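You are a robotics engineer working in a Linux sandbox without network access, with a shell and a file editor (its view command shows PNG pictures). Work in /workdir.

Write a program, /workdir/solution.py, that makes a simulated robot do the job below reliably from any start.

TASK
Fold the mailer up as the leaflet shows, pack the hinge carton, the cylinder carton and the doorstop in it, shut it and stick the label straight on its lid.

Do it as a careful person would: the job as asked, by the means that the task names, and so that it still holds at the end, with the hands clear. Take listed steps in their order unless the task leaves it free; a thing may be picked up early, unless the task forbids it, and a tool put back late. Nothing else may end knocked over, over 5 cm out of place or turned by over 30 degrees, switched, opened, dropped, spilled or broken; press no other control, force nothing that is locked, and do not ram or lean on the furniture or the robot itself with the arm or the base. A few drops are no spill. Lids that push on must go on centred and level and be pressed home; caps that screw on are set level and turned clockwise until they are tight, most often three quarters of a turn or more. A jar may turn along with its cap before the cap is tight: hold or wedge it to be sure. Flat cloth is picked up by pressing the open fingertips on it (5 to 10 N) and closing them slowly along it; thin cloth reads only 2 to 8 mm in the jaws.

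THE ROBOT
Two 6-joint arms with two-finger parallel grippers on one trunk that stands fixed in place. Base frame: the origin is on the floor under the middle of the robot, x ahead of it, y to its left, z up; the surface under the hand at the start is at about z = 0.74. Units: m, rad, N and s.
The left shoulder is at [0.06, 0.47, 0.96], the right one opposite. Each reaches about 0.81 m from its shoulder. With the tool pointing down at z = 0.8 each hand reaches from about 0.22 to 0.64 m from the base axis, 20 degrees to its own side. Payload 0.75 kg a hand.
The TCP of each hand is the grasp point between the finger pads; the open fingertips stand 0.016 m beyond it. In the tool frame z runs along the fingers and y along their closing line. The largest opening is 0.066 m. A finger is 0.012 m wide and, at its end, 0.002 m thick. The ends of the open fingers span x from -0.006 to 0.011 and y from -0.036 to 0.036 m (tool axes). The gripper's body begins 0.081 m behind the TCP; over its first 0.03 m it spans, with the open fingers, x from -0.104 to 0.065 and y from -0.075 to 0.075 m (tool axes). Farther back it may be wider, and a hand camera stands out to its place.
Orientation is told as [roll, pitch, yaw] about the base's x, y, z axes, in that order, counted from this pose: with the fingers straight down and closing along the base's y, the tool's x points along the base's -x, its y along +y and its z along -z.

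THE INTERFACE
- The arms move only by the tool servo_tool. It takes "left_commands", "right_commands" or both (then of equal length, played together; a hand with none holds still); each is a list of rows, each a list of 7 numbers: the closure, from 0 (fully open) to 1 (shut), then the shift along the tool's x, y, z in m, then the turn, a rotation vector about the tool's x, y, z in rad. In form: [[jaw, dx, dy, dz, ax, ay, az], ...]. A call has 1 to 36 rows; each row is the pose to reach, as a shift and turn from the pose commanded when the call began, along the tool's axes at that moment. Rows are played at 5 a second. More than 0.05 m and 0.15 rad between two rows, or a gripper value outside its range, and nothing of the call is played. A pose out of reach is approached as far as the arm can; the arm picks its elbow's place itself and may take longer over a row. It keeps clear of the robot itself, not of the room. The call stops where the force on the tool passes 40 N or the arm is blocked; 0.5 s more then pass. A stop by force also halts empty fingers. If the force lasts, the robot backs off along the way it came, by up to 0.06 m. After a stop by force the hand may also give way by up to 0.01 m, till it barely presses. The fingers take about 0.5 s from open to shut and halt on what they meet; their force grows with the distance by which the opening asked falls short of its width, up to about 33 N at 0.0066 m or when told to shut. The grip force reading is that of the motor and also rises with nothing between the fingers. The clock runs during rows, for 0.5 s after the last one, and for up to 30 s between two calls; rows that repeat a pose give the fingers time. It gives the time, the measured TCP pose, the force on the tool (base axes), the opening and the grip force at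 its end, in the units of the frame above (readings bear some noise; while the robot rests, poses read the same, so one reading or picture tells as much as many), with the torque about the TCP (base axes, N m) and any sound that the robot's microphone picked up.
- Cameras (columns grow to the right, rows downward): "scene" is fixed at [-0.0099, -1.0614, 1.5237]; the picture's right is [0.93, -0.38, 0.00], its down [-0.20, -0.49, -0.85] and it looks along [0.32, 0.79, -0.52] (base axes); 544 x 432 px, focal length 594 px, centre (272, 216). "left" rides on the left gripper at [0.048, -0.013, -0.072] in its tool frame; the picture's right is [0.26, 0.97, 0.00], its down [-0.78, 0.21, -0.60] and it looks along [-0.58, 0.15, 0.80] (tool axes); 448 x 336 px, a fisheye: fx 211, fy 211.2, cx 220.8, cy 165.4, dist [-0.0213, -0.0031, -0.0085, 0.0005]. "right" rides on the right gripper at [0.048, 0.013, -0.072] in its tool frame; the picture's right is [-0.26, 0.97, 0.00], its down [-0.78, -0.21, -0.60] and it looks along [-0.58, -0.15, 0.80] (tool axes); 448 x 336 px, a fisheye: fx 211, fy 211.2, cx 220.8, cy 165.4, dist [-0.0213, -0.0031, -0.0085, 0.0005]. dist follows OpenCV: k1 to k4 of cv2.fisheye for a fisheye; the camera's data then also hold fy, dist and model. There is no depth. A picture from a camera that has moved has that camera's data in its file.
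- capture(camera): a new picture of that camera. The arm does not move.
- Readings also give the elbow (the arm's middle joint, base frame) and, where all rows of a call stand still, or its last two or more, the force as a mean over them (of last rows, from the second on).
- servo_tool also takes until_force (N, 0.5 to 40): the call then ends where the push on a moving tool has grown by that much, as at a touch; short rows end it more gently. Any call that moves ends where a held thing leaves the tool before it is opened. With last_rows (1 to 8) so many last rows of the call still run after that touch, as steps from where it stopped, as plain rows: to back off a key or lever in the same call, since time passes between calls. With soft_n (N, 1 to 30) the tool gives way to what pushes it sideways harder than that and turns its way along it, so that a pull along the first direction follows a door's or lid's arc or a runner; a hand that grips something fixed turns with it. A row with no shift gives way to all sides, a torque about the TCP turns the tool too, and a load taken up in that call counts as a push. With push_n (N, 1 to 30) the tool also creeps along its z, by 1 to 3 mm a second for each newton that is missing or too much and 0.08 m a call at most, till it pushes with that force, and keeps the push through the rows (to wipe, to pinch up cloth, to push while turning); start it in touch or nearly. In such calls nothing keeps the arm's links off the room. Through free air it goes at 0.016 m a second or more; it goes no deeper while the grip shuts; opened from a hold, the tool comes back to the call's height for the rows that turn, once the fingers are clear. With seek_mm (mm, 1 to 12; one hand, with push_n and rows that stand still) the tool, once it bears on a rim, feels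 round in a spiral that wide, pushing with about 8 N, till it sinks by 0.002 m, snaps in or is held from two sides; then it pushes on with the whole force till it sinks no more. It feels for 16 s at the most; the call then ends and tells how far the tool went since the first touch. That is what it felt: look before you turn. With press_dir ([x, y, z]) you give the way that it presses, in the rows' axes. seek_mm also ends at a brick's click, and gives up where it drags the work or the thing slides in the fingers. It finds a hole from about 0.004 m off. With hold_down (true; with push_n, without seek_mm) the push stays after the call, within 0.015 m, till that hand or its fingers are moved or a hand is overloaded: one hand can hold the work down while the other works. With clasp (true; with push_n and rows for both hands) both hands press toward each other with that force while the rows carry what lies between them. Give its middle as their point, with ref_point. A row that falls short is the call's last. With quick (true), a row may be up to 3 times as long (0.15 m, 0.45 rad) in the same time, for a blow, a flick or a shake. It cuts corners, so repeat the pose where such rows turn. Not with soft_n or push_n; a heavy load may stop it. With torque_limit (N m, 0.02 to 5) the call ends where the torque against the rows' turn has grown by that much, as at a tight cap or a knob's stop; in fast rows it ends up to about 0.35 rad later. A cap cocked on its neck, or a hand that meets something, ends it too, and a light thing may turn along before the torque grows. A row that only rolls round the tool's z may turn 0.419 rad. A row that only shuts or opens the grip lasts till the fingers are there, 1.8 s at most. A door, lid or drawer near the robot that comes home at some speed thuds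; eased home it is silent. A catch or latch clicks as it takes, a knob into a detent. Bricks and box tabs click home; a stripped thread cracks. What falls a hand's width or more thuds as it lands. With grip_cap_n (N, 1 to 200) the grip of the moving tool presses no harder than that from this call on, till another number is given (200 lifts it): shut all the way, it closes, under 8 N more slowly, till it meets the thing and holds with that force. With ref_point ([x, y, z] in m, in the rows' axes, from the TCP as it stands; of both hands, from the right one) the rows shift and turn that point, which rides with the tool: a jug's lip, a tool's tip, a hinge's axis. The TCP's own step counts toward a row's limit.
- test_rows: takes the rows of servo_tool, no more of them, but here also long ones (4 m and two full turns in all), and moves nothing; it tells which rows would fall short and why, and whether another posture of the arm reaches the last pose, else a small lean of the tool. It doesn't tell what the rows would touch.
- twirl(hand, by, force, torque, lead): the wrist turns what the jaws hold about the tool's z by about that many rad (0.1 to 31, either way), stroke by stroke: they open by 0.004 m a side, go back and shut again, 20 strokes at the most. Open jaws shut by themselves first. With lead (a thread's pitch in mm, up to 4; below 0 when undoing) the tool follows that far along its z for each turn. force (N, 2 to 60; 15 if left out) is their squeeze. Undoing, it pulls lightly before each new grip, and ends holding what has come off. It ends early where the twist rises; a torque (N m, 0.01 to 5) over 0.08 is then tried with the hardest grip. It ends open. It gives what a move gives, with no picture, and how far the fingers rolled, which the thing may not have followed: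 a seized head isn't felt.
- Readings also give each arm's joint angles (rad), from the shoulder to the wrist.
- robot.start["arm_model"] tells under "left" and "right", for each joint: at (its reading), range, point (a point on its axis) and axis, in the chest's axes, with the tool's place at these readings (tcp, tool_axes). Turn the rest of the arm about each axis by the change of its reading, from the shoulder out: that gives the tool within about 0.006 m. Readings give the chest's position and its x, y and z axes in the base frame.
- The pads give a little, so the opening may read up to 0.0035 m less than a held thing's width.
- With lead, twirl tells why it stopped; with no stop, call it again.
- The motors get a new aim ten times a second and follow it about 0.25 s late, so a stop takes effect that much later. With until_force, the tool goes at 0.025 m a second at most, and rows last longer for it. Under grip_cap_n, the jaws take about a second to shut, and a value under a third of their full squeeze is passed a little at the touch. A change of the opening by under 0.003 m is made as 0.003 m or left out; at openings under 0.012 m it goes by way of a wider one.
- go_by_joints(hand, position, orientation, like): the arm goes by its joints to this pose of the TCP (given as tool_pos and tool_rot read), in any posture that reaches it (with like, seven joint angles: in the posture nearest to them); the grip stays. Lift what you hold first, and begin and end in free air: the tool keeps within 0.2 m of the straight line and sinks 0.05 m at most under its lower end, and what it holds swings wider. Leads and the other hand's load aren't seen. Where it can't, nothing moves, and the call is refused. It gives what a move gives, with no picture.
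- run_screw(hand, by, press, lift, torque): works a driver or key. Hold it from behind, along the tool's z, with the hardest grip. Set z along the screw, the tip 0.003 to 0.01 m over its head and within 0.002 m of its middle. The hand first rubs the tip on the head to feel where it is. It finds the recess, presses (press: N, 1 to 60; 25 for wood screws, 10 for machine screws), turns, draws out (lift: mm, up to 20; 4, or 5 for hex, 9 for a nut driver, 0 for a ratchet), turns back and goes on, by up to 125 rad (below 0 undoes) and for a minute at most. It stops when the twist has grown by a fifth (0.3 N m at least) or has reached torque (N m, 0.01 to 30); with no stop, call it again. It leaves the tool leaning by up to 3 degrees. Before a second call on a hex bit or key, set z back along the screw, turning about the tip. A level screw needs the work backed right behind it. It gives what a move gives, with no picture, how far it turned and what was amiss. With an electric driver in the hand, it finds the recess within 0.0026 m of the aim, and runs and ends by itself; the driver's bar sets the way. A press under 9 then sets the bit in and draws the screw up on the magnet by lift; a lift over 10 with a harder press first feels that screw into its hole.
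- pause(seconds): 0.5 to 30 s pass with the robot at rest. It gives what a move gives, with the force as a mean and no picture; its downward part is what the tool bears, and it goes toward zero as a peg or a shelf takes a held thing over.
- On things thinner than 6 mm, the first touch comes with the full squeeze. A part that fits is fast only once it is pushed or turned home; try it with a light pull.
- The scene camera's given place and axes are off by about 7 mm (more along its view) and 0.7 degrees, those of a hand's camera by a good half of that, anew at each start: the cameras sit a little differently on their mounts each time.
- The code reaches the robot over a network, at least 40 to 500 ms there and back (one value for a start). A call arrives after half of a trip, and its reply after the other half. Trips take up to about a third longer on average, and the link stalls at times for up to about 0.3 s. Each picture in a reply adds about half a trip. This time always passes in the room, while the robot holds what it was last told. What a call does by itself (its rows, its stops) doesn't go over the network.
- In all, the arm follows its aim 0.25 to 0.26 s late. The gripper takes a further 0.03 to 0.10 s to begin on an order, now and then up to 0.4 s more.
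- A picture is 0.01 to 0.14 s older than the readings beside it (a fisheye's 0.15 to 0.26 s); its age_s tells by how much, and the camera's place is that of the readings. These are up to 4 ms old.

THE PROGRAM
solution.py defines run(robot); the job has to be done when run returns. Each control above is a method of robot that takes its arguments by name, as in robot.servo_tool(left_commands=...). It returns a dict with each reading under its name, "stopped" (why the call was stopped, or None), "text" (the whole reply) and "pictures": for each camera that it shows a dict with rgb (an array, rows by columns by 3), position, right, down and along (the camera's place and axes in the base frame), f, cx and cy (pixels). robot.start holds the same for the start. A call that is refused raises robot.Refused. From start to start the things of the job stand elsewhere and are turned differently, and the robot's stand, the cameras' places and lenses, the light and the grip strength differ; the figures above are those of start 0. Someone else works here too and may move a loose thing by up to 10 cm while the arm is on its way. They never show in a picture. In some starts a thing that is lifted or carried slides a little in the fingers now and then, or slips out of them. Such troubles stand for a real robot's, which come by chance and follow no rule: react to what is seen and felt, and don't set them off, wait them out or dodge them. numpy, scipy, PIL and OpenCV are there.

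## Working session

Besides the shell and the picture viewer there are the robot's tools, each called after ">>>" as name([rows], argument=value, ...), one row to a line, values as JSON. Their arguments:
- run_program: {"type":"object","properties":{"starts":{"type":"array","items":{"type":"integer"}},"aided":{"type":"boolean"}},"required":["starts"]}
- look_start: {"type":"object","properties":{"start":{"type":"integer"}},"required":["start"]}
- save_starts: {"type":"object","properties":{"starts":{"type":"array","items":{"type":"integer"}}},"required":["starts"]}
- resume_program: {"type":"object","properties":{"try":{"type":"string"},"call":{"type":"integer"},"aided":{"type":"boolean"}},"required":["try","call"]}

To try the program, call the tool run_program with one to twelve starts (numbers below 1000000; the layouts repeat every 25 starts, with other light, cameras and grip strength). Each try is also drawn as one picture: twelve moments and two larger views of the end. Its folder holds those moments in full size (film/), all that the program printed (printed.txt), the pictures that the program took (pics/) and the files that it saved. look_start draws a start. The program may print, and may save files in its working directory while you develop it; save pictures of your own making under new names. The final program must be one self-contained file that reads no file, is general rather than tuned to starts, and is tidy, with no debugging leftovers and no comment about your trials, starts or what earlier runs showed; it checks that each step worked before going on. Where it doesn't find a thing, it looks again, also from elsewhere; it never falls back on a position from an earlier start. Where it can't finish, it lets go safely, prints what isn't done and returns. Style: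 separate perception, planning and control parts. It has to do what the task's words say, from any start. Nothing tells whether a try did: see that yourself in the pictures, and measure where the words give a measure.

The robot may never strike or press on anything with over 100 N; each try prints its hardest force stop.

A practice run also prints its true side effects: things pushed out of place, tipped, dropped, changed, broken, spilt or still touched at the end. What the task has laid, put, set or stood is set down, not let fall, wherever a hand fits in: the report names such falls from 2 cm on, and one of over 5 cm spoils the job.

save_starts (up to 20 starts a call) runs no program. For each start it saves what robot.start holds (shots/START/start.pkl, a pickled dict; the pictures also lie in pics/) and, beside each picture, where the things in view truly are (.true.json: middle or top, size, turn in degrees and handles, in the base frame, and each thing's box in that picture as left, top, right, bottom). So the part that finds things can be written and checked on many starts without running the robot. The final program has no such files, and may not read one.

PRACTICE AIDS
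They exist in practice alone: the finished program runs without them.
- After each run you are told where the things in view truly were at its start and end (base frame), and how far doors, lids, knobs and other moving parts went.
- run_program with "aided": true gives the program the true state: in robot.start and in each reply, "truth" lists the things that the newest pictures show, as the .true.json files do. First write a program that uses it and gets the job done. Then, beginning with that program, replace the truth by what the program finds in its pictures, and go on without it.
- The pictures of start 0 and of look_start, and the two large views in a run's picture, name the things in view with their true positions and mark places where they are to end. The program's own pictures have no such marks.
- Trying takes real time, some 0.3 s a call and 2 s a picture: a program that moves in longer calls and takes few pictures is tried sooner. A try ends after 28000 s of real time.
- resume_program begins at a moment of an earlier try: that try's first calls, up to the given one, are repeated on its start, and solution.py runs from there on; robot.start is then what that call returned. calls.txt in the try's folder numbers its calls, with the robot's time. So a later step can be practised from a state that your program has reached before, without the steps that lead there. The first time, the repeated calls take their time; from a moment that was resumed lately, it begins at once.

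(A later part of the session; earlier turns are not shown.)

```bash
cd /workdir; cat src/c_control.py dev/harness.py dev/steps.py
```

```text
# ======================================================================================
# Control
# ======================================================================================

OPEN, SHUT = 0.0, 1.0


def closure(opening):
    return float(np.clip(1 - opening / MAX_OPENING, 0, 1))


def resample(start, waypoints, speed, spin):
    """Holds a row apart along waypoints, at `speed` m/s and `spin` rad/s at most."""
    holds = [start] + list(waypoints)
    seconds = [max(*np.divide(a.gap(b), (speed, spin)), abs(a.opening - b.opening) / speed) + 1e-6
               for a, b in zip(holds[:-1], holds[1:])]
    clock = np.r_[0, np.cumsum(seconds)]
    rows = []
    for t in np.linspace(0, clock[-1], int(np.ceil(clock[-1] * 5)) + 1)[1:]:
        k = min(np.searchsorted(clock, t) - 1, len(seconds) - 1)
        rows.append(holds[k].toward(holds[k + 1], (t - clock[k]) / seconds[k]))
    return rows


class Arm:
    """One arm's readings and commands. Its joints trail their commands by sag and friction,
    so each command leads the aim by the `lag` expected for the way the joint is moving."""

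    FRICTION = np.array([2.5, 6.0, 6.7, 1.5, 3.5, 3.0]) * 1e-3

    def __init__(self, hand, kinematics):
        self.hand, self.kinematics = hand, kinematics
        self.q = self.aim = kinematics.home
        self.trim = np.zeros(6)
        self.lag = self.band(self.q)[0] * 0.7
        self.command = kinematics.forward(self.aim + self.lag)
        self.jaw, self.opening, self.force, self.touching = OPEN, MAX_OPENING, np.zeros(3), False

    def read(self, reply):
        self.q = np.array(reply[f"{self.hand}_joint angles"])[Kinematics.JOINTS]
        self.opening = reply[f"{self.hand}_opening"]
        self.force = np.array(reply[f"{self.hand}_force"])

    def band(self, q):
        """The middle and the half width of the lag of each joint."""
        pose, points, _ = self.kinematics.chain(q)
        lever = np.linalg.norm((0.55 * pose.p + 0.45 * points[4] - points[1])[:2])
        shoulder = np.eye(6)[1] * lever
        return -0.046 * shoulder, self.FRICTION + 0.025 * shoulder

    def start_from_reading(self):
        """Outside contact, take the arm to be where it reads."""
        if not self.touching:
            self.aim, self.lag = self.q, self.aim + self.lag - self.q

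    def stopped(self):
        self.aim, self.lag = self.q, self.band(self.q)[0]
        self.command = self.kinematics.forward(self.q + self.lag)

    def arrived(self):
        """Learn from where a free move ended."""
        self.trim = self.trim + 0.25 * (self.aim - self.q).clip(-0.01, 0.01)

    def lead(self, aim):
        """Advance the aim by one row; return the pose to command for it."""
        middle, half = self.band(aim)
        step = aim - self.aim
        settled = 1 - np.exp(-np.abs(step) / 0.004)
        self.lag = self.lag + (middle + self.trim + np.sign(step) * half - self.lag) * settled
        self.aim = aim
        return self.kinematics.forward(aim + self.lag)


class Rig:
    """The robot, moved in terms of where its fingertips truly are."""

    ROWS = 36

    def __init__(self, robot):
        self.robot = robot
        chest = np.array(robot.start["chest position"]).round(3)
        self.arms = {hand: Arm(hand, Kinematics(robot.start["arm_model"][hand], chest)) for hand in HANDS}
        self.estimator = Estimator({hand: arm.kinematics for hand, arm in self.arms.items()})
        self.heard = ""
        self._read(robot.start)

    def _read(self, reply):
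        for arm in self.arms.values():
            arm.read(reply)
        self.heard += " ".join(line for line in reply["text"].splitlines() if "sound" in line or "heard" in line)

    def tip(self, hand):
        return Hold(self.estimator.tip(hand, self.arms[hand].q), self.arms[hand].opening)

    def aim(self, hand):
        return Hold(self.estimator.tip(hand, self.arms[hand].aim), (1 - self.arms[hand].jaw) * MAX_OPENING)

    def pressing(self, hand, hold, newtons):
        """The hold to aim at so that fingertips which touch at `hold` press down with a force."""
        lever = np.linalg.norm((hold.p - self.arms[hand].kinematics.points[1])[:2])
        return hold.shifted(-EZ * newtons * lever ** 2 / 0.32 * MM)

    def felt(self, hand, height):
        """Take note that the fingertips rest on something at a known height."""
        hold = self.tip(hand)
        lowest = hold(np.vstack(gripper_parts(hold.opening)))[:, 2].min()
        self.estimator.raise_arm(hand, np.clip(height - lowest, -4 * MM, 4 * MM))

    def view(self, name, data):
        view = View(name, data, {hand: arm.q for hand, arm in self.arms.items()},
                    {hand: arm.opening for hand, arm in self.arms.items()})
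        self.estimator.place(view)
        return view

    def look(self, name):
        return self.view(name, self.robot.capture(camera=name)["pictures"][name])

    def wait(self, seconds=0.5):
        self._read(self.robot.pause(seconds=seconds))

    def joint_path(self, hand, poses, q=None):
        """Joint readings along a path, or None if the arm cannot follow it smoothly."""
        q, path = self.arms[hand].aim if q is None else q, []
        for pose in poses:
            q = self.estimator.joints_for(hand, pose, q)
            if q is None or q[2] < 0.25:
                return None
            path.append(q)
        return path

    def play(self, tracks, rest=0, carrying=False, **options):
        """Play one hold a row for each hand in `tracks`, then `rest` still rows.
        Return why the robot stopped early, or None."""
        count = max(len(track) for track in tracks.values()) + rest
        plans = {}
        for hand, track in tracks.items():
            path = self.joint_path(hand, track)
            if path is None:
                raise Setback(f"the {hand} arm cannot reach {np.round(track[-1].p, 3)}")
            plan = [(q, closure(hold.opening)) for q, hold in zip(path, track)]
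            plans[hand] = plan + plan[-1:] * (count - len(plan))
        steps = []
        for k in range(count):
            goals = {hand: self.arms[hand].lead(plan[k][0]) for hand, plan in plans.items()}
            last = steps[-1] if steps else {hand: (self.arms[hand].command,) for hand in plans}
            gaps = np.array([last[hand][0].gap(goals[hand]) for hand in plans])
            pieces = int((gaps / (0.048, 0.145)).max()) + 1
            steps += [{hand: (last[hand][0].toward(goals[hand], (i + 1) / pieces), plans[hand][k][1])
                       for hand in plans} for i in range(pieces)]
        while steps:
            stop = self._send(steps[:self.ROWS], options)
            if stop and (carrying or "left the tool" not in stop):
                return stop
            row = re.search(r"row (\d+)", stop or "")
            steps = steps[int(row.group(1)) if row else self.ROWS:]
        for hand, plan in plans.items():
            self.arms[hand].aim = plan[-1][0]
            if not self.arms[hand].touching and len(plan) > 3:
                self.arms[hand].arrived()
        return None

    def _send(self, steps, options, resume=True):
        commands = {}
        for hand in steps[0]:
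            arm = self.arms[hand]
            moves = [(arm.command.inverse() @ step[hand][0], step[hand][1]) for step in steps]
            commands[f"{hand}_commands"] = [[float(jaw), *move.p.tolist(), *rotvec(move.R).tolist()]
                                            for move, jaw in moves]
            arm.command, arm.jaw = steps[-1][hand]
        reply = self.robot.servo_tool(**commands, **options)
        self._read(reply)
        lost = "out of reach" in reply["text"]
        if reply["stopped"] or lost:
            for hand in steps[0]:
                self.arms[hand].stopped()
        if reply["stopped"] and resume:
            for arm in self.arms.values():
                if arm.hand not in steps[0]:        # a stop slackens the idle hand too
                    wanted, arm.command = arm.command, arm.kinematics.forward(arm.q + arm.band(arm.q)[0])
                    self._send([{arm.hand: (arm.command.toward(wanted, share), arm.jaw)}
                                for share in (0.5, 1)], {}, False)
        return reply["stopped"] or ("out of reach" if lost else None)

    def move(self, paths, speed=0.14, touching=False, rest=0, spin=0.55, **options):
        """Move hands through waypoints. `touching` tells that they end up pressing on something."""
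        tracks = {}
        for hand, waypoints in paths.items():
            self.arms[hand].start_from_reading()
            self.arms[hand].touching = touching
            tracks[hand] = resample(self.aim(hand), waypoints, speed, spin)
        return self.play(tracks, rest, **options)

    def swing(self, goals):
        """Take hands to far holds joint by joint, so that each wrist turns the way it can."""
        tracks = {}
        for hand, goal in goals.items():
            arm = self.arms[hand]
            arm.touching = False
            arm.start_from_reading()
            end = self.estimator.joints_for(hand, goal)
            if end is None:
                raise Setback(f"the {hand} arm cannot reach {np.round(goal.p, 3)}")
            start = self.aim(hand)
            count = int(max(np.abs(end - arm.aim).max() / 0.135, *np.divide(start.gap(goal), (0.04, 0.135)))) + 1
            tracks[hand] = [Hold(self.estimator.tip(hand, arm.aim + (end - arm.aim) * share),
                                 start.opening + (goal.opening - start.opening) * share)
                            for share in np.linspace(0, 1, count + 1)[1:]]
        return self.play(tracks)

    def settle(self, hand, goal, within=1.2 * MM):
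        """Bring a free hand exactly to a pose."""
        for _ in range(3):
            if self.tip(hand).gap(goal)[0] < within:
                break
            self.move({hand: [goal]}, 0.05, rest=1)

    def grip(self, hand, jaw, **options):
        """Open or shut a hand where it is."""
        self._send([{hand: (self.arms[hand].command, jaw)}] * 3, options)
        return self.arms[hand].opening


import sys, os, glob, pickle, time, types
import numpy as np, cv2
def build():
    return ''.join(open(f).read() for f in sorted(glob.glob('/workdir/src/[a-z]_*.py')))
sol=types.ModuleType('sol'); sys.modules['sol']=sol
for f in sorted(glob.glob('/workdir/src/[a-z]_*.py')): exec(compile(open(f).read(),f,'exec'),sol.__dict__)
from sol import *
np.set_printoptions(precision=1,suppress=True,linewidth=170)
def draw(view,mailer=None,S=1.5):
    im=cv2.resize(view.rgb.astype(np.uint8)[:,:,::-1],None,fx=S,fy=S,interpolation=cv2.INTER_CUBIC)
    if mailer is not None:
        E=Edges(mailer,view)
        if len(E.index):
          off,w=E.search(view,np.full(len(E.index),2.5)); ok=(w>.2)&(abs(off)<1.6)
          for p,o,k in zip((E.pixels+.5)*S-.5,E.outline,ok): cv2.circle(im,(int(round(p[0])),int(round(p[1]))),1,((0,255,0) if o else (255,255,0)) if k else ((0,0,255) if o else (255,0,255)),-1)
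    return im if view.name=='scene' else im[::-1,::-1].copy()
def grid(ims,n):
    h=max(i.shape[0] for i in ims); w=max(i.shape[1] for i in ims)
    ims=[np.pad(i,((0,h-i.shape[0]),(0,w-i.shape[1]),(0,0))) for i in ims]; ims+=[ims[0]*0]*(-len(ims)%n)
    return np.vstack([np.hstack(ims[r:r+n]) for r in range(0,len(ims),n)])
def short(n): return n.replace('mailer ','').replace(' wall','').replace('lid wing','wing').replace(' flap','')
class Logged:
    def __init__(s,robot,n=0): s._r=robot; s.n=n; s.start=robot.start; s.Refused=robot.Refused; s.truth={}; s.fresh={}; s.time=0; s._note(robot.start)
    def _note(s,r):
        s.time=r.get('time_s',s.time)
        t=r.get('truth')
        if t and r.get('pictures'):
            for x in (t['things'] if isinstance(t,dict) else t): s.truth[short(x['name'])]=x; s.fresh[short(x['name'])]=x
    def __getattr__(s,k):
        if k.startswith('_'): raise AttributeError(k)
        f=getattr(s._r,k)
        def g(**kw):
            try: r=f(**kw)
            finally: s.n+=1
            s._note(r)
            for l in r['text'].splitlines():
                if not any(w in l for w in('_tool_','_force','_mean force','_torque','_opening','joint angles','_elbow','chest ','time_s','allow a turn','stops so far')) and l!='taken': print(f'  [{s.n}]',l[:260])
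            return r
        return g
    def angles(s):
        f,s.fresh=s.fresh,{}
        m=f.get('mailer')
        for w,sg in(('back',1),('front',-1)):
            e=f.get('left '+w+' ear') or f.get('right '+w+' ear')
            if m and e and w not in f and abs(e['now'])<8:
                d=turn(-EZ*(m['yaw']+90)*DEG)@(np.array(e['centre'])-m['centre']); a=np.arctan2(d[2],sg*d[0]-.0615)/DEG
                if abs(a)>4: f[w+'~']={'now':a}
        return (f"mailer {m['centre']} {m['yaw']+90} t{m['tilt']} " if m else '')+' '.join(f"{k.replace('right ','R').replace('left ','L')}={v['now']:.0f}" for k,v in f.items() if 'now' in v and abs(v['now'])>.6)
def save(obj,rig,name):
    r=rig.robot; rig.robot=None; pickle.dump((obj,r.n),open(f'ck_{name}.pkl','wb')); rig.robot=r; print(f'CHECKPOINT {name} call {r.n} t={r.time}')
def restore(robot,run,name):
    obj,n=pickle.load(open(glob.glob(f'/workdir/runs/{run}*/ck_{name}.pkl')[0],'rb'))
    rig=obj if isinstance(obj,Rig) else obj.rig
    for a in rig.arms.values(): a.__dict__.setdefault('trim',np.zeros(6))
    rig.robot=Logged(robot,n); return obj
SHOTS=[]
def shot(rig,label,names=('left','right','scene'),overlay=False):
    vs=[]
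    for n in names:
        v=rig.look(n); vs.append(v); im=draw(v,rig.estimator.mailer if overlay else None,1 if n!='scene' else .8235)[:336]
        cv2.putText(im,label,(5,20),0,.6,(0,255,255),2); SHOTS.append(im)
    print(label,'|',rig.robot.angles(),'|',*[f'{h[0]}:{rig.estimator.mailer.base.inverse()(rig.tip(h).p)*1e3} Fz{rig.arms[h].force[2]:.0f} o{rig.arms[h].opening*1e3:.1f}' for h in HANDS])
    pickle.dump((vs,rig.estimator,dict(rig.robot.truth)),open(f'shot_{len(SHOTS):03d}.pkl','wb'))
    cv2.imwrite('shots.png',grid(SHOTS[-24:],4))
    return vs
class X:
    """experiment helper: holds are for the left hand in the mailer frame"""
    def __init__(s,rig): s.rig=rig; s.est=rig.estimator
    @property
    def B(s): return s.est.mailer.base
    def W(s,h,k): return k.sided(h).moved(s.B)
    def at(s,h,f=0): t=s.rig.tip(h); return s.B.inverse()(t((0,f*SIDE[h]*t.opening/2,0)))*1e3
    def go(s,h,keys,**kw):
        r=s.rig.move({h:[s.W(h,k) for k in keys]},**kw)
        if r: raise SystemExit('STOP '+r)
    def to(s,h,k,z=.13):
        t=s.rig.tip(h); g=s.W(h,k); up=lambda a:a.shifted(EZ*max(0,TABLE_Z+z-a.p[2]))
        s.rig.move({h:[up(t).opened(s.rig.aim(h).opening)]},speed=.2); s.rig.swing({h:up(g)}); s.rig.move({h:[g]},speed=.18)
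    def prise(s,h,F,fwd=0,top=45,J=66):
        near,touch,rock=F.prise(fwd,top,J); s.to(h,near[0]); s.go(h,near[1:]); s.go(h,touch,speed=.02,touching=True)
        s.push(h,[rock[0].opened(J*MM)],11,speed=.05); s.rig.grip(h,closure(J*MM-.01),grip_cap_n=3)
        s.push(h,[k.opened(J*MM-.01) for k in rock[1:]],11,spin=.5); s.ang('prise top')
        s.go(h,[rock[-1].opened(.066).backed(.03),rock[-1].opened(.066).shifted(EZ*.08)],grip_cap_n=200); s.ang('prised')
    def push(s,h,keys,n,**kw):
        r=s.rig.move({h:[s.rig.pressing(h,s.W(h,k),n) for k in keys]},touching=True,**kw)
        if r: raise SystemExit('STOP '+r)
    def shot(s,label,names=('left','right','scene'),**kw): return shot(s.rig,label,names,**kw)
    def ang(s,label=''):
        s.rig.robot.capture(camera='scene'); print(label,s.rig.robot.angles())
    def see(s,h,exp={},spread=8,slide=.003,flat=False):
        s.est.expect(exp,spread); s.est.loosen(slide,min(slide*8,.06)); v=s.rig.look(h); sh=(s.est.observe_flat if flat else s.est.observe)(v); m=s.est.mailer
        print(f'see {h} {sh:.2f} {m.place*[1e3,1e3,57.3]}',' '.join(f'{k}={m.degrees(k):.1f}~{s.est.doubt(k):.1f}' for k in HINGES if abs(m.degrees(k))>.6 or k in exp),'| TRUE',s.rig.robot.angles())
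        im=draw(v,m,1); SHOTS.append(im); cv2.imwrite('shots.png',grid(SHOTS[-24:],4)); pickle.dump(([v],s.est,dict(s.rig.robot.truth)),open(f'shot_{len(SHOTS):03d}.pkl','wb'))
from harness import *
L,R='left','right'
def wall(rig,x,w,h=L):
    F=ear_flap(w); n=f'{h} {w} ear'
    P=Flap(F.crease[:2],EY,55.4,0)
    fw=15 if w=='back' else 0; x.to(h,P.prise(fw,35)[0][0]); x.see(h,slide=.004)
    x.prise(h,P,fw,35); x.see(h,{n:6},slide=.003)
    s=F.scoop(42,30); x.to(h,s[0]); x.go(h,s[1:2]); x.go(h,s[2:],speed=.03,touching=True); print('scoop',x.at(h),s[-1].p*1e3,rig.arms[h].force)
    e=EAR_BEND[0]
    x.go(h,[F.outer_finger(F.point(r,a),45,30) for r,a in ((49,15),(48,28),(42,38))]+[F.outer_finger(F.point(28,e-1),e,30)],speed=.04)
    x.go(h,[ear_pinch(w,0,5)],speed=.04,rest=2); x.ang('pinched')
    for K in((11,22,33,44),(55,66),(77,88,99,110),(121,132),(139,146)):
        x.go(h,[ear_pinch(w,k,5) for k in K],speed=.05,spin=.4,touching=True); x.ang(f'{K[-1]}')
    x.go(h,[ear_pinch(w,k,10) for k in (132,110,88,77)],speed=.05,spin=.4); k=ear_pinch(w,77,14)
    x.go(h,[k,k.backed(.045),k.backed(.045).shifted(EZ*.06)],speed=.08); x.shot('free',(h,'scene'))
def ear(rig,x,w,h,ang):
    K=ear_sweep(w,ang); x.to(h,K[0]); x.go(h,K[1:],speed=.07); x.shot('ear',(h,'scene'))
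    x.go(h,[K[-3],K[-3].backed(.07)],speed=.12)
def hold(rig,x,h):
    x.to(h,inner_wall_hold(70)); x.see(h,slide=.004); x.go(h,[inner_wall_hold(12)]); x.push(h,[resting(inner_wall_hold(0),2.8)],10,speed=.03); z=x.at(h); rig.felt(h,TABLE_Z+CARD); print('felt',z,x.at(h),rig.arms[h].force)
def side(rig,x,h):
    x.prise(h,SIDE_FLAP,0,42,61); s,r=side_lift(); x.to(h,s[0]); x.go(h,s[1:2]); x.go(h,s[2:],speed=.03,touching=True); print('scoop',x.at(h),s[-1].p*1e3,rig.arms[h].force)
    x.go(h,r,speed=.06); x.shot('up',(h,'scene'))
    for k in side_roll():
        x.go(h,[k],speed=.05,touching=True,grip_cap_n=15,rest=1); x.shot(f'{k.opening*1e3:.0f}',(h,'scene'))
```

```bash
cd /workdir; cat src/b_perception.py; cat dev/check.py
```

```text
# ======================================================================================
# Perception
# ======================================================================================

def sample(image, pixels, fill=0.0):
    return map_coordinates(image, [pixels[..., 1], pixels[..., 0]], order=1, cval=fill)


class View:
    """A picture, with the best estimate of where its camera stood."""

    def __init__(self, name, data, joints, grippers):
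        self.name, self.joints, self.grippers = name, joints, grippers
        self.lens = Lens(data)
        axes = np.column_stack([data["right"], data["down"], data["along"]])
        self.told = Pose(data["position"], Rotation.from_matrix(axes).as_matrix())
        self.pose = self.told
        self.rgb = np.asarray(data["rgb"], np.float32)
        r, g, b = (gaussian_filter(self.rgb[..., k], 0.6) for k in range(3))
        self.tone = r - 0.65 * g
        self.bright = np.maximum(np.maximum(r, g), b)
        self.redness, self.yellowness = (r - g) / (r + g + 8), (g - b) / (g + b + 8)
        self.card = ((self.redness > -0.04) & (self.redness < 0.25) & (r > 45)
                     & (self.redness + self.yellowness > 0.13))
        self.table = (self.redness < -0.08) & (self.yellowness > -0.1) & (self.yellowness < 0.2)
        self.hidden = self.bright < 16

    def project(self, points):
        return self.lens.project(self.pose.inverse()(points))

    def rays(self, pixels):
        return self.lens.rays(pixels) @ self.pose.R.T

    def at_height(self, pixels, z):
        rays = self.rays(pixels)
        return self.pose.p + rays * (z - self.pose.p[2]) / np.minimum(rays[..., 2:], -1e-3)

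    def hide_grippers(self, tips):
        """Mask what the grippers cover, given the poses of their fingertips."""
        cover = np.zeros(self.tone.shape, np.uint8)
        for hand, tip in tips.items():
            parts = gripper_parts(self.grippers[hand])
            for part in parts[:4] if hand == self.name else parts:
                points = self.pose.inverse()(tip(part))
                if hand != self.name and points[:, 2].min() < 0.01:
                    continue
                shares = np.linspace(0, 1, 5)[:, None, None, None]
                points = (points[:, None] * shares + points[None] * (1 - shares)).reshape(-1, 3)
                pixels = self.lens.project(points[points[:, 2] > -0.01]).clip(-2000, 2000)
                if len(pixels) > 2:
                    cv2.fillConvexPoly(cover, cv2.convexHull(pixels.astype(np.int32)), 1)
        cover = cv2.dilate(cover, np.ones((9, 9))) > 0
        grey = (np.abs(self.redness) < 0.07) & (np.abs(self.redness + self.yellowness) < 0.12)
        body = (grey & (self.bright < 110)) | (self.bright < 16)
        body |= cover & ~self.table & ((self.bright < 85) | ~self.card)
        body = cv2.morphologyEx(body.astype(np.uint8), cv2.MORPH_OPEN, np.ones((4, 4)))
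        self.hidden = cv2.dilate(body, np.ones((3, 3))) > 0

    def seen(self, pixels):
        return sample(self.hidden.astype(np.float32), pixels, 1.0) < 0.2


class Rim:
    """Points spaced along the outlines of all panels and slots of the flat blank."""

    STEP = 5 * MM

    def __init__(self):
        names, points, outward = [], [], []
        for name, panel in PANELS.items():
            corners = panel.corners
            lines = list(zip(corners, np.roll(corners, -1, 0)))
            if name == "floor":
                for sx in (1, -1):
                    for sy in (1, -1):
                        a, b, c, d = (np.array([sx * x, sy * y, 0]) * MM + EZ * CARD / 2
                                      for x, y in ((20, 93), (45, 93), (45, 98), (20, 98)))
                        lines += [(b, a), (a, d), (c, b)] if sx * sy > 0 else [(a, b), (d, a), (b, c)]
            for a, b in lines:
                count = max(1, int(np.linalg.norm(b - a) / self.STEP))
                for share in (np.arange(count) + 0.5) / count:
                    point = a + (b - a) * share
                    notch = point[0] < -0.124 and abs(point[1]) < 0.014
                    tab = abs(point[1]) > 0.232 and 0.017 < abs(point[0]) < 0.046
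                    if not notch and not tab:
                        names.append(name)
                        points.append(point)
                        outward.append(np.cross(unit(b - a), EZ))
        self.row = np.array([list(PANELS).index(name) for name in names])
        self.points, self.outward = np.array(points), np.array(outward)
        self.moved_by = np.array([[hinge in carried_by(name) for hinge in HINGES] for name in names])
        self.slot = (self.row == 0) & (np.abs(self.points[:, 0]) < 0.05) & (np.abs(self.points[:, 1]) < 0.1)


RIM = Rim()


class Edges:
    """The edges that a mailer of a given shape would show in a view."""

    def __init__(self, mailer, view, only=None):
        eye = view.pose.p
        index = np.arange(len(RIM.row)) if only is None else np.flatnonzero(only)
        row = RIM.row[index]
        Rs = np.array([frame.R for frame in (mailer.frame[name] for name in PANELS)])
        ps = np.array([mailer.frame[name].p for name in PANELS])
        normal = Rs[row, :, 2]
        points = np.einsum("nij,nj->ni", Rs[row], RIM.points[index]) + ps[row]
        outward = np.einsum("nij,nj->ni", Rs[row], RIM.outward[index])
        facing = (unit(eye - points) * normal).sum(1)
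        points = points + normal * np.sign(facing)[:, None] * CARD / 2
        pixels = view.project(points)
        along = unit(view.project(points + np.cross(normal, outward) * 1e-4) - pixels)
        across = np.column_stack([-along[:, 1], along[:, 0]])
        across *= np.sign(((view.project(points + outward * 1e-4) - pixels) * across).sum(1))[:, None]
        keep = view.seen(pixels) & (np.abs(facing) > 0.15)
        index, row, points, pixels, across, normal = (
            v[keep] for v in (index, row, points, pixels, across, normal))
        depth = np.linalg.norm(points - eye, axis=1)
        own = np.arange(len(PANELS))[:, None] == row
        inside = np.where(own, np.inf, mailer.cast(eye, view.rays(pixels - across * 1.0)))
        beyond = np.where(own, np.inf, mailer.cast(eye, view.rays(pixels + across * 3.0)))
        behind, neighbour = beyond.min(0), Rs[beyond.argmin(0), :, 2]
        outline = np.isinf(behind)
        flush = (np.abs((neighbour * normal).sum(1)) > 0.85) & (np.abs(behind - depth) < 0.02)
        keep = (inside.min(0) > depth - 0.002) & (outline | (~flush & (behind > depth - 0.006)))
        keep &= ~(RIM.slot[index] & ~outline)
        self.index, self.points, self.pixels, self.across, self.outline = (
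            v[keep] for v in (index, points, pixels, across, outline))

    def strength(self, view, offsets):
        """How much each place across each edge looks like that edge, from 0 to 1."""
        places = self.pixels[:, None] + offsets[None, :, None] * self.across[:, None]
        step = self.across[:, None]
        near, far = sample(view.tone, places - step * 0.7), sample(view.tone, places + step * 0.7)
        contrast = (near - far) / (sample(view.tone, places - step * 2).clip(0) + 25)
        inner = np.abs(near - far) / ((near + far).clip(0) / 2 + 25)
        card, table = view.card.astype(np.float32), view.table.astype(np.float32)
        from_card = sample(card, places - step * 2)
        to_card = np.minimum(sample(card, places + step * 2.5), sample(card, places + step * 5))
        to_table = np.maximum(sample(table, places + step * 2.5), sample(table, places + step * 5))
        to_other = np.where(RIM.slot[self.index, None], 1.0, (1 - to_card) * (0.5 + 0.5 * to_table))
        value = np.where(self.outline[:, None], contrast.clip(0) * 3 * to_other, inner * 5 * to_card)
        value *= from_card * view.seen(places + step * 2) * view.seen(places - step * 2)
        return value / (1 + value)

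    def search(self, view, reach):
        """The offset of the likeliest true edge from each expected one, and a weight for it."""
        offsets = np.arange(-np.ceil(reach.max()) - 1, np.ceil(reach.max()) + 1.01, 0.5)
        value = self.strength(view, offsets)
        mid, before, after = value[:, 1:-1], value[:, :-2], value[:, 2:]
        peak = (mid >= before) & (mid > after) & (np.abs(offsets[1:-1]) <= reach[:, None])
        best = (peak * mid * np.exp(-(offsets[1:-1] / reach[:, None]) ** 2)).argmax(1)
        rows = np.arange(len(best))
        a, b, c = before[rows, best], mid[rows, best], after[rows, best]
        offset = offsets[1:-1][best] + 0.25 * (a - c) / np.minimum(a - 2 * b + c, -1e-6)
        weight = peak[rows, best] * ((b - 0.2) / 0.25).clip(0, 1) * np.where(self.outline, 1.0, 0.5)
        return offset, weight

    def slopes(self, mailer, view):
        """How the edges move in the picture with the mailer's place, its creases and the camera."""
        moves = [view.project(self.points + axis * 1e-5) - self.pixels for axis in np.eye(3)]
        pull = np.column_stack([(move * self.across).sum(1) for move in moves]) / 1e-5
        columns = [pull[:, :2], np.cross(self.points - mailer.base.p, pull)[:, 2:]]
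        for k, name in enumerate(HINGES):
            pivot, axis = mailer.hinge(name)
            columns.append((np.cross(self.points - pivot, pull) @ axis * RIM.moved_by[self.index, k])[:, None])
        return np.hstack(columns + [-pull, -np.cross(self.points - view.pose.p, pull)])


def top_view(view, image, corner, size, cell, z):
    """An image of a view as seen from above: rows run along x, columns along y."""
    x, y = np.meshgrid(*(corner[k] + np.arange(size[k]) * cell for k in (0, 1)), indexing="ij")
    points = np.stack([x, y, np.full_like(x, z)], -1)
    pixels = view.project(points)
    ahead = (points - view.pose.p) @ view.pose.R[:, 2] > 0.02
    return sample(image.astype(np.float32), pixels) * (view.seen(pixels) & ahead)


def match_blank(views, yaws, near=None):
    """The place (x, y, yaw) where the flat blank best fits the views, and the share that fits."""
    cell, half = 4 * MM, 85
    corner, size = np.array([-0.25, -0.75]), (300, 376)
    plan = sum(top_view(v, v.card * 1.0 - v.table, corner, size, cell, TABLE_Z) for v in views).clip(-1, 1)
    plan = plan.astype(np.float32)
    best = (-np.inf, None, 0.0)
    for yaw in yaws:
        shape = np.zeros((2 * half + 1,) * 2, np.uint8)
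        for panel in PANELS.values():
            outline = (panel.corners @ turn(EZ * yaw).T)[:, 1::-1] / cell + half
            cv2.fillConvexPoly(shape, np.round(outline * 8).astype(np.int32), 1, shift=3)
        band = cv2.dilate(shape, np.ones((15, 15))) - cv2.erode(shape, np.ones((15, 15)))
        pattern = ((2.0 * shape - 1) * band + 0.3 * shape).astype(np.float32)
        score = cv2.matchTemplate(plan, pattern, cv2.TM_CCORR)
        xs, ys = (corner[k] + (np.arange(score.shape[k]) + half) * cell for k in (0, 1))
        if near is not None:
            score[np.hypot(xs[:, None] - near[0], ys[None] - near[1]) > near[2]] = -np.inf
        i, j = np.unravel_index(score.argmax(), score.shape)
        if score[i, j] > best[0]:
            best = (score[i, j], np.array([xs[i], ys[j], yaw]), score[i, j] / np.abs(pattern).sum())
    return best[1:]


class Estimator:
    """A Kalman filter over the mailer's shape and the errors of the arms' and cameras' readings."""

    SHAPE = 3 + len(HINGES)
    ARM_SPREAD = np.r_[np.array([1, 0.8, 0.8, 2.5, 2.5, 2.5]) * DEG,       # joint offsets
                       np.array([2, 2, 5]) * MM,                            # the arm's foot
                       np.array([1, 1, 3]) * MM,                            # the gripper on the wrist
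                       np.full(3, 3 * MM), np.full(3, 0.35 * DEG)]          # the camera on the gripper
    SCENE_SPREAD = np.r_[np.full(3, 8 * MM), np.full(3, 0.7 * DEG)]
    JITTER = np.r_[np.full(3, 0.8 * MM), np.full(3, 0.2 * DEG)]
    # Silhouettes of the open fingers as (x, z) in mm from the TCP: the camera's side, the far side.
    FINGERS = ([(28, -34), (10, 15.7), (0, 15.9), (-1.9, -39.7)],
               [(21.7, -22.4), (9.6, 16), (0.2, 16), (-9, -22)])

    def __init__(self, kinematics):
        self.kinematics = kinematics
        n, m = self.SHAPE, len(self.ARM_SPREAD)
        self.part = {"left": slice(n, n + m), "right": slice(n + m, n + 2 * m),
                     "scene": slice(n + 2 * m, n + 2 * m + 6)}
        spread = np.r_[0.03, 0.03, 0.1, np.full(len(HINGES), 1e-3),
                       self.ARM_SPREAD, self.ARM_SPREAD, self.SCENE_SPREAD]
        self.x, self.P = np.zeros(len(spread)), np.diag(spread ** 2)

    @staticmethod
    def shape(x):
        return Mailer(x[:3], zip(HINGES, x[3:]))

    @property
    def mailer(self):
        return self.shape(self.x)

    def _index(self, name):
        return 3 + HINGES.index(name)

    def doubt(self, name):
        """The standard deviation of a crease's angle, in degrees."""
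        k = self._index(name)
        return np.sqrt(self.P[k, k]) / DEG

    def _reset(self, k, value, spread):
        self.P[k, :] = self.P[:, k] = 0
        self.x[k], self.P[k, k] = value, spread ** 2

    def expect(self, angles, spread):
        """Take creases to be at about these angles, give or take `spread` (degrees)."""
        for name, angle in angles.items():
            self._reset(self._index(name), angle * DEG, spread * DEG)

    def expect_place(self, place, shift, spin):
        for k, spread in enumerate((shift, shift, spin)):
            self._reset(k, place[k], spread)

    def loosen(self, shift=0.0, spin=0.0, creases=None):
        """Allow for the mailer having slid, and for creases having moved (by degrees)."""
        self.P[[0, 1, 2], [0, 1, 2]] += np.array([shift, shift, spin]) ** 2
        for name, spread in (creases or {}).items():
            self.P[self._index(name), self._index(name)] += (spread * DEG) ** 2

    def fix_calibration(self):
        self.P[self.SHAPE:, :] = self.P[:, self.SHAPE:] = 0

    def raise_arm(self, hand, by):
        """Correct the height of a hand's fingertips, leaving its camera where it was."""
        e = self.x[self.part[hand]]
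        e[11] -= by
        e[14] += by

    def tool(self, hand, q):
        """Where the TCP truly is at these joint readings."""
        e = self.x[self.part[hand]]
        return self.kinematics[hand].forward(q + e[:6]).shifted(e[6:9]) @ Pose(e[9:12])

    def tip(self, hand, q):
        return self.tool(hand, q) @ Pose(TIP)

    def joints_for(self, hand, tip, near=None):
        """The joint readings at which the fingertips truly take a pose, or None."""
        e = self.x[self.part[hand]]
        goal = tip.shifted(-e[6:9]) @ Pose(-TIP - e[9:12])
        q = self.kinematics[hand].inverse(goal, None if near is None else near + e[:6])
        return None if q is None else q - e[:6]

    def _mount(self, view):
        """A hand camera's pose on its gripper."""
        e = self.x[self.part[view.name]]
        told = self.kinematics[view.name].forward(view.joints[view.name]).inverse() @ view.told
        return Pose(told.p + e[12:15], turn(e[15:18]) @ told.R)

    def place(self, view):
        """Set a view's camera pose; return how that pose depends on the state."""
        part = self.part[view.name]
        e, slopes = self.x[part], np.zeros((6, len(self.x)))
        if view.name == "scene":
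            view.pose = Pose(view.told.p + e[:3], turn(e[3:]) @ view.told.R)
            slopes[:, part] = np.eye(6)
        else:
            q = view.joints[view.name]
            tool = self.tool(view.name, q)
            view.pose = tool @ self._mount(view)
            joints = self.kinematics[view.name].jacobian(q + e[:6], view.pose.p - e[6:9])
            both = np.kron(np.eye(2), tool.R)
            slopes[:, part] = np.hstack([joints, np.eye(6)[:, :3], both[:, :3], both])
        view.hide_grippers({hand: self.tip(hand, view.joints[hand]) for hand in HANDS})
        return slopes

    def fit_fingers(self, views):
        """Find how a hand camera sits on its mount, from its pictures of the open fingers."""
        view = views[0]
        image = gaussian_filter(np.max([v.rgb.max(2) for v in views], 0).clip(0, 130), 0.6)
        shifts = np.mgrid[-22:22.1:0.5, -22:22.1:0.5].reshape(2, -1).T
        for outline, side in zip(self.FINGERS, (-SIDE[view.name], SIDE[view.name])):
            mount = self._mount(view)
            corners = np.array([(x, side * 32.7, z) for x, z in outline]) * MM
            pixels = view.lens.project(mount.inverse()(corners))
            points, normals = [], []
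            for a, b in zip(pixels[:-1], pixels[1:]):
                length, along = np.linalg.norm(b - a), unit(b - a)
                normal = np.array([-along[1], along[0]])
                normal *= np.sign(normal @ (a + b - pixels[0] - pixels[-1]))
                for point in a + np.arange(1.5, length - 1, 1.5)[:, None] * along:
                    if np.linalg.norm(point - pixels[1]) < 35:
                        points.append(point)
                        normals.append(normal)
            places, normals = shifts[:, None] + np.array(points), np.array(normals) * 0.7
            shift = shifts[(sample(image, places + normals) - sample(image, places - normals)).mean(1).argmax()]
            end = corners[1:3].mean(0)
            H, first = np.zeros((2, len(self.x))), self.part[view.name].start + 12
            for k, d in enumerate(np.eye(6) * 1e-5):
                moved = Pose(mount.p + d[:3], turn(d[3:]) @ mount.R)
                H[:, first + k] = (view.lens.project(moved.inverse()(end))
                                   - view.lens.project(mount.inverse()(end))) / 1e-5
            gain = self.P @ H.T @ np.linalg.inv(H @ self.P @ H.T + np.eye(2) * 0.6 ** 2)
            self.x, self.P = self.x + gain @ shift, self.P - gain @ H @ self.P

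    def observe(self, view, start=None):
        """Fit the mailer to a view. Return the share of its expected outline that was found.
        `start` is a first guess of the camera's error, as a shift and a turn."""
        n = self.SHAPE
        A = np.vstack([np.eye(len(self.x))[:n], self.place(view)])
        S = A @ self.P @ A.T + np.diag(np.r_[np.full(n, 1e-10), self.JITTER ** 2])
        prior, camera = np.linalg.inv(S), view.pose
        z, fitted = np.zeros(n + 6), S
        if start is not None:
            z[n:] = start
        for loose in (1.0, 0.6, 0.35, 0.2, 0.1, 0.0, 0.0):
            mailer = self.shape(self.x[:n] + z[:n])
            view.pose = Pose(camera.p + z[n:n + 3], turn(z[n + 3:]) @ camera.R)
            edges = Edges(mailer, view)
            if len(edges.index) < 12:
                view.pose = camera
                return 0.0
            J = edges.slopes(mailer, view)
            spread = np.sqrt(((J @ (S * loose ** 2 + fitted * (loose < 1))) * J).sum(1))
            reach = (2.5 * spread + 2.5).clip(0, 8 + 24 * loose)
            offset, weight = edges.search(view, reach)
            scale, step = np.maximum(reach / 4, 0.8), np.zeros(n + 6)
            for _ in range(6):
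                miss = offset - J @ step
                w = weight / (1 + (miss / scale / 1.5) ** 2) ** 2 / (2.5 * scale) ** 2
                fitted = np.linalg.inv(J.T @ (J * w[:, None]) + prior)
                step = fitted @ (J.T @ (w * offset) - prior @ z)
            z = z + step
        self.edges, self.found = edges, (weight > 0.2) & (np.abs(miss) < 1.6)
        share = self.found[edges.outline].sum() / (edges.outline.sum() + 5)
        if share > 0.4:
            gain = self.P @ A.T @ prior
            self.x, self.P = self.x + gain @ z, self.P - gain @ (S - fitted) @ gain.T
        else:
            view.pose = camera
        return share

    def observe_flat(self, view):
        """As observe, for the flat blank and a camera whose pose may still be far off."""
        self.place(view)
        x, y, yaw = self.x[:3]
        seen, _ = match_blank([view], yaw + np.arange(-10, 11, 2.5) * DEG, (x, y, 0.06))
        fix = on_table(x, y, yaw) @ on_table(*seen).inverse()
        return self.observe(view, np.r_[fix(view.pose.p) - view.pose.p, rotvec(fix.R)])


"""dev: clearance of planned holds (mailer frame) from panels, table, stand, other hand; reach; drawing"""
import sys; sys.path.insert(0,'/workdir/dev')
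from harness import *
from layouts import Fake
from scipy.spatial import ConvexHull
FLAT=Mailer((0,0,0),{k:0 for k in HINGES}); DOWN=Pose((0,0,-TABLE_Z))
def panel_points(p):
    g=np.mgrid[-.13:.31:.002,-.24:.24:.002].reshape(2,-1).T
    g=g[p.outside_by(g)<=0]
    c=p.corners[:,:2]; e=np.vstack([np.linspace(a,b,int(np.linalg.norm(b-a)/.001)+2) for a,b in zip(c,np.roll(c,-1,0))])
    g=np.vstack([g,e]); return np.vstack([np.c_[g,np.zeros(len(g))],np.c_[g,np.full(len(g),CARD)]])
PTS={n:panel_points(p) for n,p in PANELS.items()}
PN=['f+','b+','f-','b-','body','neck','d405','eye']
def hulls(op): return [ConvexHull(p).equations for p in gripper_parts(op)]
def clear(hold,m,limit=.008):
    out=[]; H=hulls(hold.opening); parts=gripper_parts(hold.opening)
    for n in PANELS:
        q=(hold.inverse()@DOWN@m.frame[n])(PTS[n]); best=[]
        for k,E in enumerate(H):
            lo,hi=parts[k].min(0)-limit,parts[k].max(0)+limit
            w=q[((q>lo)&(q<hi)).all(1)]
            if len(w):
                d=(w@E[:,:3].T+E[:,3]).max(1).min()
                if d<limit: best.append((d,PN[k]))
        out+=[f"{n.replace('left ','L').replace('right ','R')}:{k}{d*1e3:+.0f}" for d,k in sorted(best)[:2]]
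    return out
def surface(hold):
    P=[]
    for p in gripper_parts(hold.opening):
        s=np.linspace(0,1,9)[:,None,None,None]; P.append((p[:,None]*s+p[None]*(1-s)).reshape(-1,3))
    return hold(np.vstack(P))
def between(a,b):
    q=a.inverse()(surface(b)); r=b.inverse()(surface(a))
    return min(min((w@E[:,:3].T+E[:,3]).max(1).min() for E in hulls(h.opening)) for w,h in((q,a),(r,b)))
RIG=Rig(Fake(21))
def report(hand,keys,place=(.37,0,0),other=None,q=None):
    B=on_table(place[0],place[1],place[2]*DEG); q=RIG.estimator.joints_for(hand,B@keys[0][0]) if q is None else q
    if q is None: print('NOIK at first'); q=RIG.arms[hand].q
    prev=RIG.estimator.tip(hand,q)
    for hold,ang in keys:
        m=FLAT.folded(ang); g=B@hold; q0=q
        for s in np.linspace(0,1,12)[1:]:
            q1=RIG.estimator.joints_for(hand,Pose.toward(prev,g,s),q)
            if q1 is not None: q=q1
        prev=g
        S=surface(hold); W=B(S); low=W[W[:,2]<.86]
        body=hold(np.vstack(gripper_parts(hold.opening)[4:]))[:,2].min()
        print(f"{str(hold.p*1e3):22s} o{hold.opening*1e3:2.0f} z{S[:,2].min()*1e3:3.0f}/{body*1e3:3.0f} st{(low[:,0].min()-.175)*1e3 if len(low) else 999:4.0f}",
              'NOIK' if q1 is None else f"q3 {q[2]:.2f} q4 {q[3]:.1f} q5 {q[4]:.2f} q6 {q[5]:.1f}", f"oth{between(hold,other)*1e3:.0f}" if other is not None else '',*clear(hold,m))
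    return q
def render(items,views=((200,25),(270,0),(180,0),(180,89)),S=1.0,size=420,centre=(0,60,70)):
    rows=[]
    for holds,ang in items:
        m=FLAT.folded(ang); ims=[]
        for az,el in views:
            d=np.array([np.cos(az*DEG)*np.cos(el*DEG),np.sin(az*DEG)*np.cos(el*DEG),np.sin(el*DEG)]); r=unit(np.cross(EZ,d)); u=np.cross(d,r)
            px=lambda P:np.round(np.c_[(P*1e3-centre)@r,-(P*1e3-centre)@u]*S+size/2).astype(np.int32)
            im=np.full((size,size,3),255,np.uint8); faces=[]
            for n in PANELS: c=DOWN(m.corners(n)); faces.append((c.mean(0)@d-(1 if abs(c[:,2]).max()<.004 else 0),px(c),(110,170,215)))
            for h in holds:
                for p in gripper_parts(h.opening): c=h(p); faces.append((c.mean(0)@d,cv2.convexHull(px(c))[:,0],(120,120,120)))
            for _,c,col in sorted(faces,key=lambda f:f[0]):
                o=im.copy(); cv2.fillConvexPoly(o,c,col); im=cv2.addWeighted(im,.35,o,.65,0); cv2.polylines(im,[c],True,(0,0,0),1)
            ims.append(im)
        rows+=ims
    cv2.imwrite('/workdir/tmp/a.png',grid(rows,4))
```

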